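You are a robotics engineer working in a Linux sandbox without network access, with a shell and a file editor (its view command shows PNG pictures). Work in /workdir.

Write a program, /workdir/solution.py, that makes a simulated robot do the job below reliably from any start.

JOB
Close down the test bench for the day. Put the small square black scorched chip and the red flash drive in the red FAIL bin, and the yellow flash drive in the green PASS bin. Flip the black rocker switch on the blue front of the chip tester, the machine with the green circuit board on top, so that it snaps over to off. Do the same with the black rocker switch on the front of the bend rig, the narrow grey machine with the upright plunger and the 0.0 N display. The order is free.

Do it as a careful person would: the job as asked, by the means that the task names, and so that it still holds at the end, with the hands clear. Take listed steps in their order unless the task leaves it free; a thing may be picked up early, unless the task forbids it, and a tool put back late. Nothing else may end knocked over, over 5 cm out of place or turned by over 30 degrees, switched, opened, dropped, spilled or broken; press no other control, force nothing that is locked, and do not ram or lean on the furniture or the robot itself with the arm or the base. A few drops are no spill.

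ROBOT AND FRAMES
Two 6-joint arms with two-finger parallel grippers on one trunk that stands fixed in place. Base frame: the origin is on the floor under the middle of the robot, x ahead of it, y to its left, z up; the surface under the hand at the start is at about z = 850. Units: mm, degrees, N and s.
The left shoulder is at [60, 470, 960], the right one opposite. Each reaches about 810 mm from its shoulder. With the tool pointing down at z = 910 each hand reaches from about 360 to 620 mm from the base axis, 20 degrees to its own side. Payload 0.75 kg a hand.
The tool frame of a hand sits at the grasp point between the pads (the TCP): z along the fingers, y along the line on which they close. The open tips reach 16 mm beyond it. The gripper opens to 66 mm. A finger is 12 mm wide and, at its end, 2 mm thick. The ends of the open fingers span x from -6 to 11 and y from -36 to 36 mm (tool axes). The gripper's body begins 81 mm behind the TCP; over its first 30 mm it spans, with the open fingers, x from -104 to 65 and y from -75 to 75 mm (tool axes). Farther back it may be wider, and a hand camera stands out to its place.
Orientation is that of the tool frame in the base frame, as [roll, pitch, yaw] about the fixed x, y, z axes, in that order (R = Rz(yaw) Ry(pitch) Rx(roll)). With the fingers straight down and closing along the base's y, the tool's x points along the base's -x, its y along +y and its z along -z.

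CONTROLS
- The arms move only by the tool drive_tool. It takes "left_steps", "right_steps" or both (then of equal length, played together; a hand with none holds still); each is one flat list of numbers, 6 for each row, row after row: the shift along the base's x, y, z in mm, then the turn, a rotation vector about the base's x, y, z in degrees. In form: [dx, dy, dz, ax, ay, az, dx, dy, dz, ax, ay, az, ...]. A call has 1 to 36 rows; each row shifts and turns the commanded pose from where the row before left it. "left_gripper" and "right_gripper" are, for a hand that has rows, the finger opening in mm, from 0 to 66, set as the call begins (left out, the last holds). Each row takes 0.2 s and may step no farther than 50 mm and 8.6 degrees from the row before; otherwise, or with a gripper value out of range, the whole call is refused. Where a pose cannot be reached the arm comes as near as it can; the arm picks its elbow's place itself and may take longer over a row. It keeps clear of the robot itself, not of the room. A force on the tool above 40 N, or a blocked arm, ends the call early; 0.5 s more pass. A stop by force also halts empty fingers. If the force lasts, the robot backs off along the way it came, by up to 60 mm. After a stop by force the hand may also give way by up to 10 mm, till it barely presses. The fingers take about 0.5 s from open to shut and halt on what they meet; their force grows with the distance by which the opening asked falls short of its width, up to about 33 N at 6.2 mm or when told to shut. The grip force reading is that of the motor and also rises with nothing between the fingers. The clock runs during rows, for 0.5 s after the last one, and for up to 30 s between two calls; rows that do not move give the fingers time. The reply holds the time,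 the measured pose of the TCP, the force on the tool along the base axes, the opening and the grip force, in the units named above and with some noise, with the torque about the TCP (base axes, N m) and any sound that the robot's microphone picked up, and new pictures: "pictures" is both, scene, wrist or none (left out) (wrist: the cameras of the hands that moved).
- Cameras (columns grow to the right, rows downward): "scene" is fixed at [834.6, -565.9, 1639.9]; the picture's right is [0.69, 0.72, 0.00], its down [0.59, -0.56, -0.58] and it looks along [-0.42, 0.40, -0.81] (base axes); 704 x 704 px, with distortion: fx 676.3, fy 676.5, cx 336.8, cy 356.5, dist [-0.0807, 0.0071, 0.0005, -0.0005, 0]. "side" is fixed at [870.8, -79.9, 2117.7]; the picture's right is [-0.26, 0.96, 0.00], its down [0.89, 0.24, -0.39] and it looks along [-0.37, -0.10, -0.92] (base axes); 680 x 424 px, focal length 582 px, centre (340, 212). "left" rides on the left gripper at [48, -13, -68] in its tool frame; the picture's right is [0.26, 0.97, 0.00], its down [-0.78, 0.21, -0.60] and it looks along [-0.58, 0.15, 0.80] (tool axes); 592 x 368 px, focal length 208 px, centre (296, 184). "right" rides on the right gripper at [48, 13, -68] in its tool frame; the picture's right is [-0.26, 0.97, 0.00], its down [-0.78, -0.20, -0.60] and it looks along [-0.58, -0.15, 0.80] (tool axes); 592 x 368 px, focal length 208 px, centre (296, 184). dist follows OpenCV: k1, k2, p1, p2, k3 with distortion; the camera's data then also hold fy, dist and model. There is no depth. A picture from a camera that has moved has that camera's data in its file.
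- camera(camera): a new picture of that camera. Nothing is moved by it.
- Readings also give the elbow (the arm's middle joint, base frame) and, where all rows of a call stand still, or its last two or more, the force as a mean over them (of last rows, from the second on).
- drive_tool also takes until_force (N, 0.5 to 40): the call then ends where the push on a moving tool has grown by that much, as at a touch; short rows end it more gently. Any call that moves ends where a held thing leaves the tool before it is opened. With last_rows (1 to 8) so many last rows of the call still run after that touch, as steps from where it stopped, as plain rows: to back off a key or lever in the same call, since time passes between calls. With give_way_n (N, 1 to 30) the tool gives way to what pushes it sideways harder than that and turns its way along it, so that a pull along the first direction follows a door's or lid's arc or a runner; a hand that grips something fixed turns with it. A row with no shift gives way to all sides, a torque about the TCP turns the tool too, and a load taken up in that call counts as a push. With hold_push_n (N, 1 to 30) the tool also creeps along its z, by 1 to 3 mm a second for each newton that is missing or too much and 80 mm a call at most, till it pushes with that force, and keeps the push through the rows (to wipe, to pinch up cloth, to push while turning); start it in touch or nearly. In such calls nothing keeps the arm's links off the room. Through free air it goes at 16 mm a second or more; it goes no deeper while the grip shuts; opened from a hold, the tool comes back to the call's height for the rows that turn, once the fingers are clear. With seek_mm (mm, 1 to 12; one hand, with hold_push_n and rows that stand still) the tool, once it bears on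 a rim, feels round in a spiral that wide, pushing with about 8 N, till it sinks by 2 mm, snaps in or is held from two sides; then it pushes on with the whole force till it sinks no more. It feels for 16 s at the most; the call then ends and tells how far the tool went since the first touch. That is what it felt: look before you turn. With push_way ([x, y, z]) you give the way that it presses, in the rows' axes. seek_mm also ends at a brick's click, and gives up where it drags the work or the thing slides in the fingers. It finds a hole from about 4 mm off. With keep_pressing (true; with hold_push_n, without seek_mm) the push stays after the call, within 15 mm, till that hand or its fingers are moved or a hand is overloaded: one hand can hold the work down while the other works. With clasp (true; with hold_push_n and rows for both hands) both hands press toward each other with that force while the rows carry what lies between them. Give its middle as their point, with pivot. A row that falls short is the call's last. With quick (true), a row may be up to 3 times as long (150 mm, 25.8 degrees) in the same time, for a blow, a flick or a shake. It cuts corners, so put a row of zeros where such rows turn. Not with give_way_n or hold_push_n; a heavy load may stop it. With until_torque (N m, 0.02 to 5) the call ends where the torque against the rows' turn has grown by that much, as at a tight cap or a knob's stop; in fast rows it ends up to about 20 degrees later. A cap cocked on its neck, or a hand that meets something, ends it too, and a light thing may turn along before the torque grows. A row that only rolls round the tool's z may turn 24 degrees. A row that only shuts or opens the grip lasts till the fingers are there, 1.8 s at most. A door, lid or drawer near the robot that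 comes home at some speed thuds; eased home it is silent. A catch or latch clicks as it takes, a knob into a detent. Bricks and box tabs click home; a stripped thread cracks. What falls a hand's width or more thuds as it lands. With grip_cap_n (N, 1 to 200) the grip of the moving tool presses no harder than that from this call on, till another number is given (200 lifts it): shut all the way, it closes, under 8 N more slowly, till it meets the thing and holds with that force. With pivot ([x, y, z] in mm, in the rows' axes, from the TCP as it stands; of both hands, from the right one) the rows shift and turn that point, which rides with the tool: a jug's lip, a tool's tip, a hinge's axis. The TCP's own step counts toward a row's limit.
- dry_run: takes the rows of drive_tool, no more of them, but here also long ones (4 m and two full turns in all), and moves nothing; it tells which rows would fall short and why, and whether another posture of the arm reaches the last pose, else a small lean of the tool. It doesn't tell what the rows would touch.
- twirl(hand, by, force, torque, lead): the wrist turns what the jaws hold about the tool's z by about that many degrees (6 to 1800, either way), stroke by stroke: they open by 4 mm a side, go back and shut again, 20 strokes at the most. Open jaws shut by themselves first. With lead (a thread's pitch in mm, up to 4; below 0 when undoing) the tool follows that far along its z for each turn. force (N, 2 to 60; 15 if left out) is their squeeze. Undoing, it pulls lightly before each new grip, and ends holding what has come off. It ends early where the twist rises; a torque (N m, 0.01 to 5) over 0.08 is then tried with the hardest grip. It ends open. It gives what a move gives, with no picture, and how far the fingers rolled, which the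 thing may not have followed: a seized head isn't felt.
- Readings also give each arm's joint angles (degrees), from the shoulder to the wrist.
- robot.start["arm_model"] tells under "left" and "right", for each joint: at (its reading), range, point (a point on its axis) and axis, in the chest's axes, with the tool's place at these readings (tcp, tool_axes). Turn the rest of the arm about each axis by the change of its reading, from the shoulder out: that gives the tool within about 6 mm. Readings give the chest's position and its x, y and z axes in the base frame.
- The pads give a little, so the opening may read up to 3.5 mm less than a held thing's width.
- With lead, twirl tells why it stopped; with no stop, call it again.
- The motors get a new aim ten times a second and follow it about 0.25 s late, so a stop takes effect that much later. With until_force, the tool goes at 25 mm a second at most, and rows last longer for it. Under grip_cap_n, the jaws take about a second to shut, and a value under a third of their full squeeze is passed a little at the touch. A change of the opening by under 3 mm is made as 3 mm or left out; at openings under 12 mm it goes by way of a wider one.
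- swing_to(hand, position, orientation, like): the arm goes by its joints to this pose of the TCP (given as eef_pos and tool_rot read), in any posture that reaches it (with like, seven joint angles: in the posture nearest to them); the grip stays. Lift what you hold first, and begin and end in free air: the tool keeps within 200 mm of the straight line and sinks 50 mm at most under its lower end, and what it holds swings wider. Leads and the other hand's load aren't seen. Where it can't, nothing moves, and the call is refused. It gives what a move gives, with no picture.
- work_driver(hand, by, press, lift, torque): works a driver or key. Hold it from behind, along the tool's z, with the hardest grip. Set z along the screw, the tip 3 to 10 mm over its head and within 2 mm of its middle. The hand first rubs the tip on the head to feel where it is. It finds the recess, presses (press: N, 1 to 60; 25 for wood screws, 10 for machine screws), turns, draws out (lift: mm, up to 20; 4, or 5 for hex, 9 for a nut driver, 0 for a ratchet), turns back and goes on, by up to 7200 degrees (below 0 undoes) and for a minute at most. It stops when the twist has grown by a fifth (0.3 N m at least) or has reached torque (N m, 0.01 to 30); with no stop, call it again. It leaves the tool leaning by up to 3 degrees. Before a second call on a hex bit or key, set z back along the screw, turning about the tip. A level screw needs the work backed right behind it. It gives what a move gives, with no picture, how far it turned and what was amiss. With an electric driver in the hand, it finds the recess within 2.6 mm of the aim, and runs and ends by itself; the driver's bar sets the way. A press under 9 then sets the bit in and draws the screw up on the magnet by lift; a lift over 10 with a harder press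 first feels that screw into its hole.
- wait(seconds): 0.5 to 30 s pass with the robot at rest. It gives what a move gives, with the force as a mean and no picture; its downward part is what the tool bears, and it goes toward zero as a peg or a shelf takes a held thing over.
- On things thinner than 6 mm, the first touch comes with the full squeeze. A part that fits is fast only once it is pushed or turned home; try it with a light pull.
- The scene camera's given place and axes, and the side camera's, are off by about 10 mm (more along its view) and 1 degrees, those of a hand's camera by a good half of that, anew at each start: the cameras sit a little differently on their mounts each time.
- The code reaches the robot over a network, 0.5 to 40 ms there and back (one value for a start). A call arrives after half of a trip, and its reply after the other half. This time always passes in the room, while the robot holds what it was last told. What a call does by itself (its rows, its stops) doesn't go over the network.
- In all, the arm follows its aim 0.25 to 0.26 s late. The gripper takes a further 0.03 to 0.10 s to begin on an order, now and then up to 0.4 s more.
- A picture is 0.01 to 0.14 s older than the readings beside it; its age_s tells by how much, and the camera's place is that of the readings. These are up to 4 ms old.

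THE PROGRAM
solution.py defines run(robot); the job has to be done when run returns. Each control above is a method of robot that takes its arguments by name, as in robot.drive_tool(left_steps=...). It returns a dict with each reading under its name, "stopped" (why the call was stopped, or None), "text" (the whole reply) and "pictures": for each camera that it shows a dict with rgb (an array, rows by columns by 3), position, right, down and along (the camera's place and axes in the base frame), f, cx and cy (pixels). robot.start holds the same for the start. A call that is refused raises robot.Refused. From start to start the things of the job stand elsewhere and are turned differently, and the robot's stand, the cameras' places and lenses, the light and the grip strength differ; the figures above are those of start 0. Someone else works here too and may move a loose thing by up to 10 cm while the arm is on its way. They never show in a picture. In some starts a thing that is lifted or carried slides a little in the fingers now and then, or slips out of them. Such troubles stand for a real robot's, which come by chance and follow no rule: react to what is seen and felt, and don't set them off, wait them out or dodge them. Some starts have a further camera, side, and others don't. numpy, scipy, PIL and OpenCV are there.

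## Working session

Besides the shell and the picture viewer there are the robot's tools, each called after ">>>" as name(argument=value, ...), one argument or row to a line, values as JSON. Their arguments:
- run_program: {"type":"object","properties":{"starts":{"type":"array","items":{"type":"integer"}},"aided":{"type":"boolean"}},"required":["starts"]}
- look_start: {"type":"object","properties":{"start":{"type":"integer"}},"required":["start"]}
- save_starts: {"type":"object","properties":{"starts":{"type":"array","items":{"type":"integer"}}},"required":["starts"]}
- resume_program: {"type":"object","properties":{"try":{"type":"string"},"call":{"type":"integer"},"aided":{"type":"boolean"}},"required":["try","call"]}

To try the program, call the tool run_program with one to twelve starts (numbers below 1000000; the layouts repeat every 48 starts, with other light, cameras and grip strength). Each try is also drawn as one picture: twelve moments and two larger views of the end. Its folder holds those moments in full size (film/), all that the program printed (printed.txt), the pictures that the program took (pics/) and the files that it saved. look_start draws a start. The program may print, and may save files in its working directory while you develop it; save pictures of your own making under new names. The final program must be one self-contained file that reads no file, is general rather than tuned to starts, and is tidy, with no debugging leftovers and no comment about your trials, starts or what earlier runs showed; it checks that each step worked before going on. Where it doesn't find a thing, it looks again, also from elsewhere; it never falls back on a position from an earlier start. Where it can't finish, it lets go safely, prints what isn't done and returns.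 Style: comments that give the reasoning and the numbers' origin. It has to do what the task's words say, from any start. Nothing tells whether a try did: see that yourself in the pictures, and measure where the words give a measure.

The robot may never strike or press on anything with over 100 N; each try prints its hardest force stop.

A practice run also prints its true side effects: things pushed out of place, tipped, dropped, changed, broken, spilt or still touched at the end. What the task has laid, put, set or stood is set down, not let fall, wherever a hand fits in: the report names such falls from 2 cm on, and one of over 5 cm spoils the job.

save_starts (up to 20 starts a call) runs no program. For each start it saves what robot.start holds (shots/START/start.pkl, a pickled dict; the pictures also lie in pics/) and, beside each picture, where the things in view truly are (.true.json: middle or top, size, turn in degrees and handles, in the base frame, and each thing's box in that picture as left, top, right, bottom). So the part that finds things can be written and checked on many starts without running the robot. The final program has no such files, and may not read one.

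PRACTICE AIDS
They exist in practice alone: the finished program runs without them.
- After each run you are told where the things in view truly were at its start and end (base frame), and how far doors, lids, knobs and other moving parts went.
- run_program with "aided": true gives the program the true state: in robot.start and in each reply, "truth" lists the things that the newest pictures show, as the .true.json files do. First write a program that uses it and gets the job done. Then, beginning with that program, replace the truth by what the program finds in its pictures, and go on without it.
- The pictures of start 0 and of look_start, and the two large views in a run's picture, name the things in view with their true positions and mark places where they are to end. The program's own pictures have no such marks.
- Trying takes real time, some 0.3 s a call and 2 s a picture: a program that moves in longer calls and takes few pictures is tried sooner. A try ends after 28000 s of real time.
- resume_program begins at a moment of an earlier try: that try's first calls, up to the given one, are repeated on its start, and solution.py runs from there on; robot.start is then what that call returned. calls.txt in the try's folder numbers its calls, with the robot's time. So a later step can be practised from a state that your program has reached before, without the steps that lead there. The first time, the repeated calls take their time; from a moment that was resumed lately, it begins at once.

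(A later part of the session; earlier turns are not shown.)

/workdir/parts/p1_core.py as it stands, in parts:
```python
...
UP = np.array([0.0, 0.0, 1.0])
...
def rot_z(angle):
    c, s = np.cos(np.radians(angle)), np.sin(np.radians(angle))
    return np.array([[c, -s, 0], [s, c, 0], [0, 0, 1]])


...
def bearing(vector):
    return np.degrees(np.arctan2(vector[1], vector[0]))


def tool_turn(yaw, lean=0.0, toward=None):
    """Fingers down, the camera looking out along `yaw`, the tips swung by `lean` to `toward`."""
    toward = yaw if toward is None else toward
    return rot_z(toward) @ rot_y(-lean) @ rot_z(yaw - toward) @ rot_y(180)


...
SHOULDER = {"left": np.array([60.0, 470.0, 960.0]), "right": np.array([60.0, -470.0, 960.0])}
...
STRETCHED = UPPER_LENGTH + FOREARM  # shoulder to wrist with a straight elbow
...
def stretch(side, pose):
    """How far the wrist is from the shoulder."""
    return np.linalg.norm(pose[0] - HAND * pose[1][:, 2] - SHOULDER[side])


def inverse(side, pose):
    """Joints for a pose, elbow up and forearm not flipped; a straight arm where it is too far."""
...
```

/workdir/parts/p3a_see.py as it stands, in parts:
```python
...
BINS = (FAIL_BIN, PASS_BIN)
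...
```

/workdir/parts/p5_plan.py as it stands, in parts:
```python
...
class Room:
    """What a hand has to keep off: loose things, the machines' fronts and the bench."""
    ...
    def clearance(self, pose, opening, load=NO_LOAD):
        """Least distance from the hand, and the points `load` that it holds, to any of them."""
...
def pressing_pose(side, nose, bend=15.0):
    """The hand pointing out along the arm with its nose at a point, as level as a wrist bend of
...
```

```bash
cd /workdir/dev && cat > t_press0.py <<'E'
from t_plan import *
for D in (620,650,700,740,770,790,805):
    nose=SHOULDER['right']+[D,0,-62]; out=f'{D} '
    for lean in (35,40,45,50,55,60,65,70,74):
        R=tool_turn(0,lean); p=(nose-R@NOSE,R); q=inverse('right',p)
        out+=f'| {lean}: s{stretch("right",p):.0f} q2 {q[1]:.0f} q5 {q[4]:.0f} ' if stretch('right',p)<STRETCHED else ''
    print(out)
for s in range(40):
    W,P=WS[s]; out=f'{s:2d} '
    for p in P:
        h=min(SHOULDER,key=lambda h:np.linalg.norm(p.place-SHOULDER[h])); nose=p.place+10*UP
        d=rot_z(bearing(nose-SHOULDER[h]))[:,0]
        room=Room([W[b] for b in BINS],[])
        g=[room.clearance(pressing_pose(h,nose-back*d+up*UP,bend),0) for back,up,bend in((110,50,30),(70,22,25),(42,6,25),(24,0,25),(0,0,25))]
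        out+=f' {h[0]} D{np.linalg.norm((nose-SHOULDER[h])[:2]):.0f} a{bearing(d)-p.yaw:4.0f} {np.round(g).astype(int)}'
    print(out)
E
python3 t_press0.py; cat ../runs/006_start6/dbg.txt | cut -c1-220 | tail -42
```

```text
620 | 35: s507 q2 33 q5 34 | 40: s490 q2 31 q5 25 | 45: s474 q2 30 q5 17 | 50: s459 q2 29 q5 8 | 55: s446 q2 29 q5 -1 | 60: s434 q2 29 q5 -9 | 65: s424 q2 30 q5 -18 | 70: s416 q2 32 q5 -26 | 74: s412 q2 33 q5 -33 
650 | 35: s536 q2 39 q5 39 | 40: s519 q2 37 q5 30 | 45: s503 q2 35 q5 21 | 50: s489 q2 34 q5 12 | 55: s475 q2 34 q5 3 | 60: s464 q2 34 q5 -5 | 65: s454 q2 34 q5 -14 | 70: s446 q2 36 q5 -22 | 74: s442 q2 37 q5 -28 
700 | 35: s585 q2 53 q5 51 | 40: s568 q2 48 q5 40 | 45: s552 q2 46 q5 30 | 50: s538 q2 44 q5 20 | 55: s525 q2 43 q5 11 | 60: s514 q2 42 q5 2 | 65: s504 q2 42 q5 -6 | 70: s496 q2 43 q5 -14 | 74: s492 q2 44 q5 -21 
740 | 45: s592 q2 58 q5 41 | 50: s578 q2 54 q5 30 | 55: s565 q2 52 q5 20 | 60: s553 q2 51 q5 10 | 65: s544 q2 50 q5 1 | 70: s536 q2 50 q5 -7 | 74: s532 q2 51 q5 -14 
770 | 55: s595 q2 62 q5 30 | 60: s583 q2 59 q5 18 | 65: s574 q2 58 q5 9 | 70: s566 q2 57 q5 -0 | 74: s562 q2 58 q5 -7 
790 | 60: s603 q2 69 q5 29 | 65: s594 q2 65 q5 16 | 70: s586 q2 63 q5 6 | 74: s582 q2 63 q5 -1 
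805 | 70: s601 q2 71 q5 14 | 74: s597 q2 70 q5 5 
 0  r D750 a  21 [103  68  50  41  35] r D700 a   3 [91 72 54 46 41]
 1  r D732 a  22 [106  71  53  44  39] r D679 a   4 [71 69 57 49 45]
 2  l D663 a  -7 [113  81  63  56  52] l D731 a -26 [102  67  49  40  35]
 3  l D723 a -29 [107  73  55  46  41] r D722 a  30 [102  69  50  42  37]
 4  l D742 a -25 [84 70 51 42 37] r D746 a  32 [99 65 46 37 31]
 5  l D737 a -29 [61 30 26 32 38] r D753 a  27 [98 63 45 36 29]
 6  r D808 a  25 [94 57 33 17 -1] r D743 a   8 [100  65  46  38  32]
 7  r D753 a  18 [103  68  49  40  34] r D718 a  -0 [79 69 51 42 38]
 8  r D744 a  27 [104  69  51  42  36] r D672 a   9 [81 75 58 50 46]
 9  l D692 a  -6 [108  77  59  51  47] l D754 a -24 [98 63 44 35 29]
10  l D694 a  -6 [69 57 59 51 47] l D756 a -24 [82 63 44 35 29]
11  r D723 a  18 [89 73 55 46 41] r D688 a  -1 [67 61 56 48 44]
12  r D744 a  13 [104  69  51  42  37] r D727 a  -5 [74 68 49 41 36]
13  l D665 a  -8 [113  80  63  56  52] l D734 a -26 [101  66  48  40  34]
14  l D645 a  -5 [115  82  66  58  55] l D707 a -25 [104  70  53  44  40]
15  r D748 a  19 [75 50 40 31 26] r D708 a   1 [82 70 53 44 40]
16  r D769 a  30 [100  65  46  36  26] r D682 a  13 [102  74  57  48  44]
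17  r D727 a  24 [106  72  54  45  40] r D667 a   6 [109  76  58  51  47]
18  r D698 a  22 [110  76  59  50  46] r D648 a   3 [90 78 61 54 50]
19  r D761 a  19 [102  67  47  38  31] r D722 a   1 [103  69  50  42  37]
20  l D683 a  -4 [111  78  61  53  49] l D738 a -23 [101  66  47  39  33]
21  r D720 a  27 [107  73  55  46  42] r D649 a   8 [109  78  61  54  50]
22  l D755 a -25 [40 21  9  0  0] r D749 a  31 [91 64 45 36 30]
23  r D766 a  17 [101  66  46  37  28] r D734 a  -1 [75 67 48 40 34]
24  r D781 a  34 [99 63 43 33 18] r D677 a  18 [67 59 57 49 45]
25  l D647 a  -8 [114  82  66  58  55] l D717 a -27 [103  69  51  43  38]
26  l D648 a  -7 [72 46 51 58 54] l D717 a -26 [79 50 51 43 38]
27  r D688 a  21 [110  78  60  52  48] r D643 a   1 [81 77 62 54 51]
28  r D738 a  29 [105  70  52  43  38] r D658 a  10 [75 68 60 52 48]
29  l D642 a  -7 [81 75 66 59 55] l D710 a -26 [94 70 52 44 40]
30  r D793 a  34 [96 60 40 25 10] r D692 a  17 [106  73  55  47  43]
31  l D752 a -23 [103  68  49  40  34] r D756 a  33 [98 63 44 35 29]
32  r D739 a  30 [66 58 51 43 37] r D655 a  12 [83 57 60 53 49]
33  r D782 a  28 [99 63 43 32 18] r D701 a  11 [105  71  54  45  41]
34  r D736 a  27 [101  71  52  43  38] r D664 a   8 [73 71 59 52 48]
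35  l D673 a  -9 [112  79  62  54  50] l D749 a -27 [99 64 45 36 30]
36  l D650 a  -9 [75 68 65 57 54] l D724 a -27 [102  68  50  41  36]
37  r D750 a  21 [103  68  50  41  35] r D702 a   3 [105  71  54  45  41]
38  l D751 a -31 [103  68  49  40  34] r D720 a  26 [103  69  50  42  37]
39  l D684 a  -4 [111  78  60  53  49] l D740 a -23 [100  66  47  38  33]
cal right True [ 47.6  17.2 -76.1] [ 0.  -0.2  0.5  1.8  1.9 -2. ] 252
bend rig [ 783.  -306.4  883.3] 4.9498468694141495 0.8566870543234234
dist 741.2901341607591
15 far [ 641.7 -356.6  970.6] err [  0.4 -18.1   1.9] [-1.8  3.1 -5. ] F [1.3 3.1 3.6] q [ 12.6  20.7  96.7 -40.9   5.5  42.6] w 66.0 0.1  
16 near [ 668.  -341.6  936. ] err [-31.7 -16.3  22.4] [-1.3  2.5 -2.4] F [-12.   -5.9   6. ] q [ 12.7  28.5  91.5 -47.1   1.5  47.9] w 66.0 0.1  
    [ 786.1 -308.5  888.2] 0.9062432114567265
18 near [ 732.2 -321.2  900.4] err [ 0.1 -0.5 -3.1] [ 0.3 -1.3 -0.9] F [-11.   -4.9   9.9] q [ 12.7  43.3  74.5 -57.1  -1.   57.7] w 66.0 0.0  
    [ 783.5 -307.   886.3] 0.8687443307799747
21 shut [ 733.5 -319.4  902. ] err [-5.7 -2.4  0.3] [ 0.2 -1.8 -0.5] F [-10.7  -4.4  11. ] q [ 12.7  43.5  74.1 -69.4  -1.3  69.7] w 0.0 24.7  
22 18 [ 754.4 -309.1  909.8] err [3.5 5.3 8.1] [ 1.3 -1.6  1.6] F [-21.5  -0.2   3.4] q [  12.4   47.3   65.2 -160.1   -7.8  160.3] w 0.0 25.2  
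23 push [-9.8  5.5 19.4] [7.0] [ 757.7 -307.8  910.6]  F [-22.3  -0.1   3.3] q [  12.4   47.9   63.8 -160.8   -8.4  161. ] w 0.0 25.2  
24 push [-6.3  5.7 19.9] [7.0] [ 761.  -306.9  911.1]  F [-23.1  -2.2   3. ] q [  12.4   48.6   62.4 -162.3   -9.1  162.4] w 0.0 24.8  
25 push [-3.7  5.3 19.1] [-7.0] [ 763.7 -306.7  910.3]  F [-23.4  -1.4   3.4] q [  12.4   49.3   61.2 -163.1   -9.7  163.3] w 0.0 25.1  ['heard: click']
ght_finger_force: 25.1
right_joint angles: [12.4, 49.3, 0.0, 61.2, -163.1, -9.7, 163.3]
right_elbow: [320.1, -412.8, 1110.2]
right joints allow a turn about the tool's z of: [10.0, -340.0]
chest position: [-0.0, 0.0, 960.0]
chest axes: [[1.0, 0.0, 0.0], [0.0, 1.0, 0.0], [0.0, 0.0, 1.0]]
heard: click
28 back [ 728.  -319.3  877.3] err [ -1.5  -0.  -24.4] [-0.5  1.9  0.4] F [3.6 0.5 2. ] q [  12.6   45.1   74.  -172.8   -4.5  172.7] w 66.0 0.0  
chip tester [768.5 -72.8 887.6] 4.292968591458532 0.8612992812671035
dist 812.2273170028055
33 far [ 634.8 -148.8  968.8] err [-6.1 -4.6 -0.7] [-1.7  2.7 -0.3] F [-14.7  -9.4   0.9] q [ 29.3  31.9  86.8   1.  -10.8  -0.8] w 66.0 0.1  
34 near [ 692.6 -115.4  913.6] err [-0.7 -0.5 -0.8] [-0.  -0.1  0. ] F [-19.1 -11.    3.7] q [ 29.2  49.8  67.   -1.8 -12.1   1.9] w 66.0 0.2  
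    [762.9 -72.1 888.3] 0.8016160302095553
36 near [ 714.6 -101.3  899.3] err [ 0.7 -1.7 -0.9] [ 0.  -0.1  0. ] F [-24.5 -14.4   3.4] q [29.4 57.  55.5  0.1 -7.9  0.1] w 66.0 0.1  
    [764.5 -71.5 888.1] 0.739427980098398
39 shut [724.5 -93.5 899.3] err [ 0.4  0.6 -0.6] [0.1 0.1 0.2] F [-9.9 -4.9  4.9] q [29.5 60.3 48.8 -0.7 -4.3  1.1] w 0.0 25.8  
40 18 [733.7 -88.2 900.1] err [-1.   0.   0.2] [ 0.2 -0.   0.2] F [-26.8 -18.3   3.5] q [29.5 63.5 42.2 -1.9 -1.1  2.3] w 0.0 25.7  
41 push [-16.2   1.   10.1] [7.0] [735.7 -86.6 899.9]  F [-26.6 -20.4   4.8] q [29.5 64.5 40.3 -2.8 -0.2  3.2] w 0.0 25.9  
42 push [-11.8   0.7  10.4] [7.0] [739.8 -84.6 900.3]  F [-28.8 -21.    3.3] q [29.5 66.2 36.6 -2.6  1.8  2.9] w 0.0 26.3  
43 push [-8.7  2.6 10.4] [7.0] [741.5 -81.5 900.3]  F [-27.6 -22.2   3.6] q [29.7 67.5 34.  -3.7  3.2  4. ] w 0.0 26.4  
44 push [-5.8  5.6  9.3] [6.2] [742.6 -77.5 899.2]  F [-31.4 -23.2   4.2] q [29.9 69.2 30.8 -3.4  4.9  3.8] w 0.0 25.6  
45 push [-5.4  5.4  5.3] [-7.0] [743.1 -77.4 895.2]  F [21.2 15.2 -2.8] q [29.9 69.8 30.2 -3.3  4.8  3.6] w 0.0 0.1 stopped in row 3 (right hand): the force on the tool passed its limit at 40 N (the readings are from aft
ition: [-0.0, 0.0, 960.0]
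chest axes: [[1.0, 0.0, 0.0], [0.0, 1.0, 0.0], [0.0, 0.0, 1.0]]
heard: click
stops so far: 1, the hardest at 40 N
stopped in row 3 (right hand): the force on the tool passed its limit at 40 N (the readings are from after the stop); the commanded pose is now the measured one
48 back [712.8 -97.7 886.8] err [ -2.7   1.3 -13.1] [-0.7  1.1  0.3] F [22.1 13.6 -7.3] q [29.8 58.3 54.6  1.4 -6.8 -1.2] w 65.8 0.2  
```

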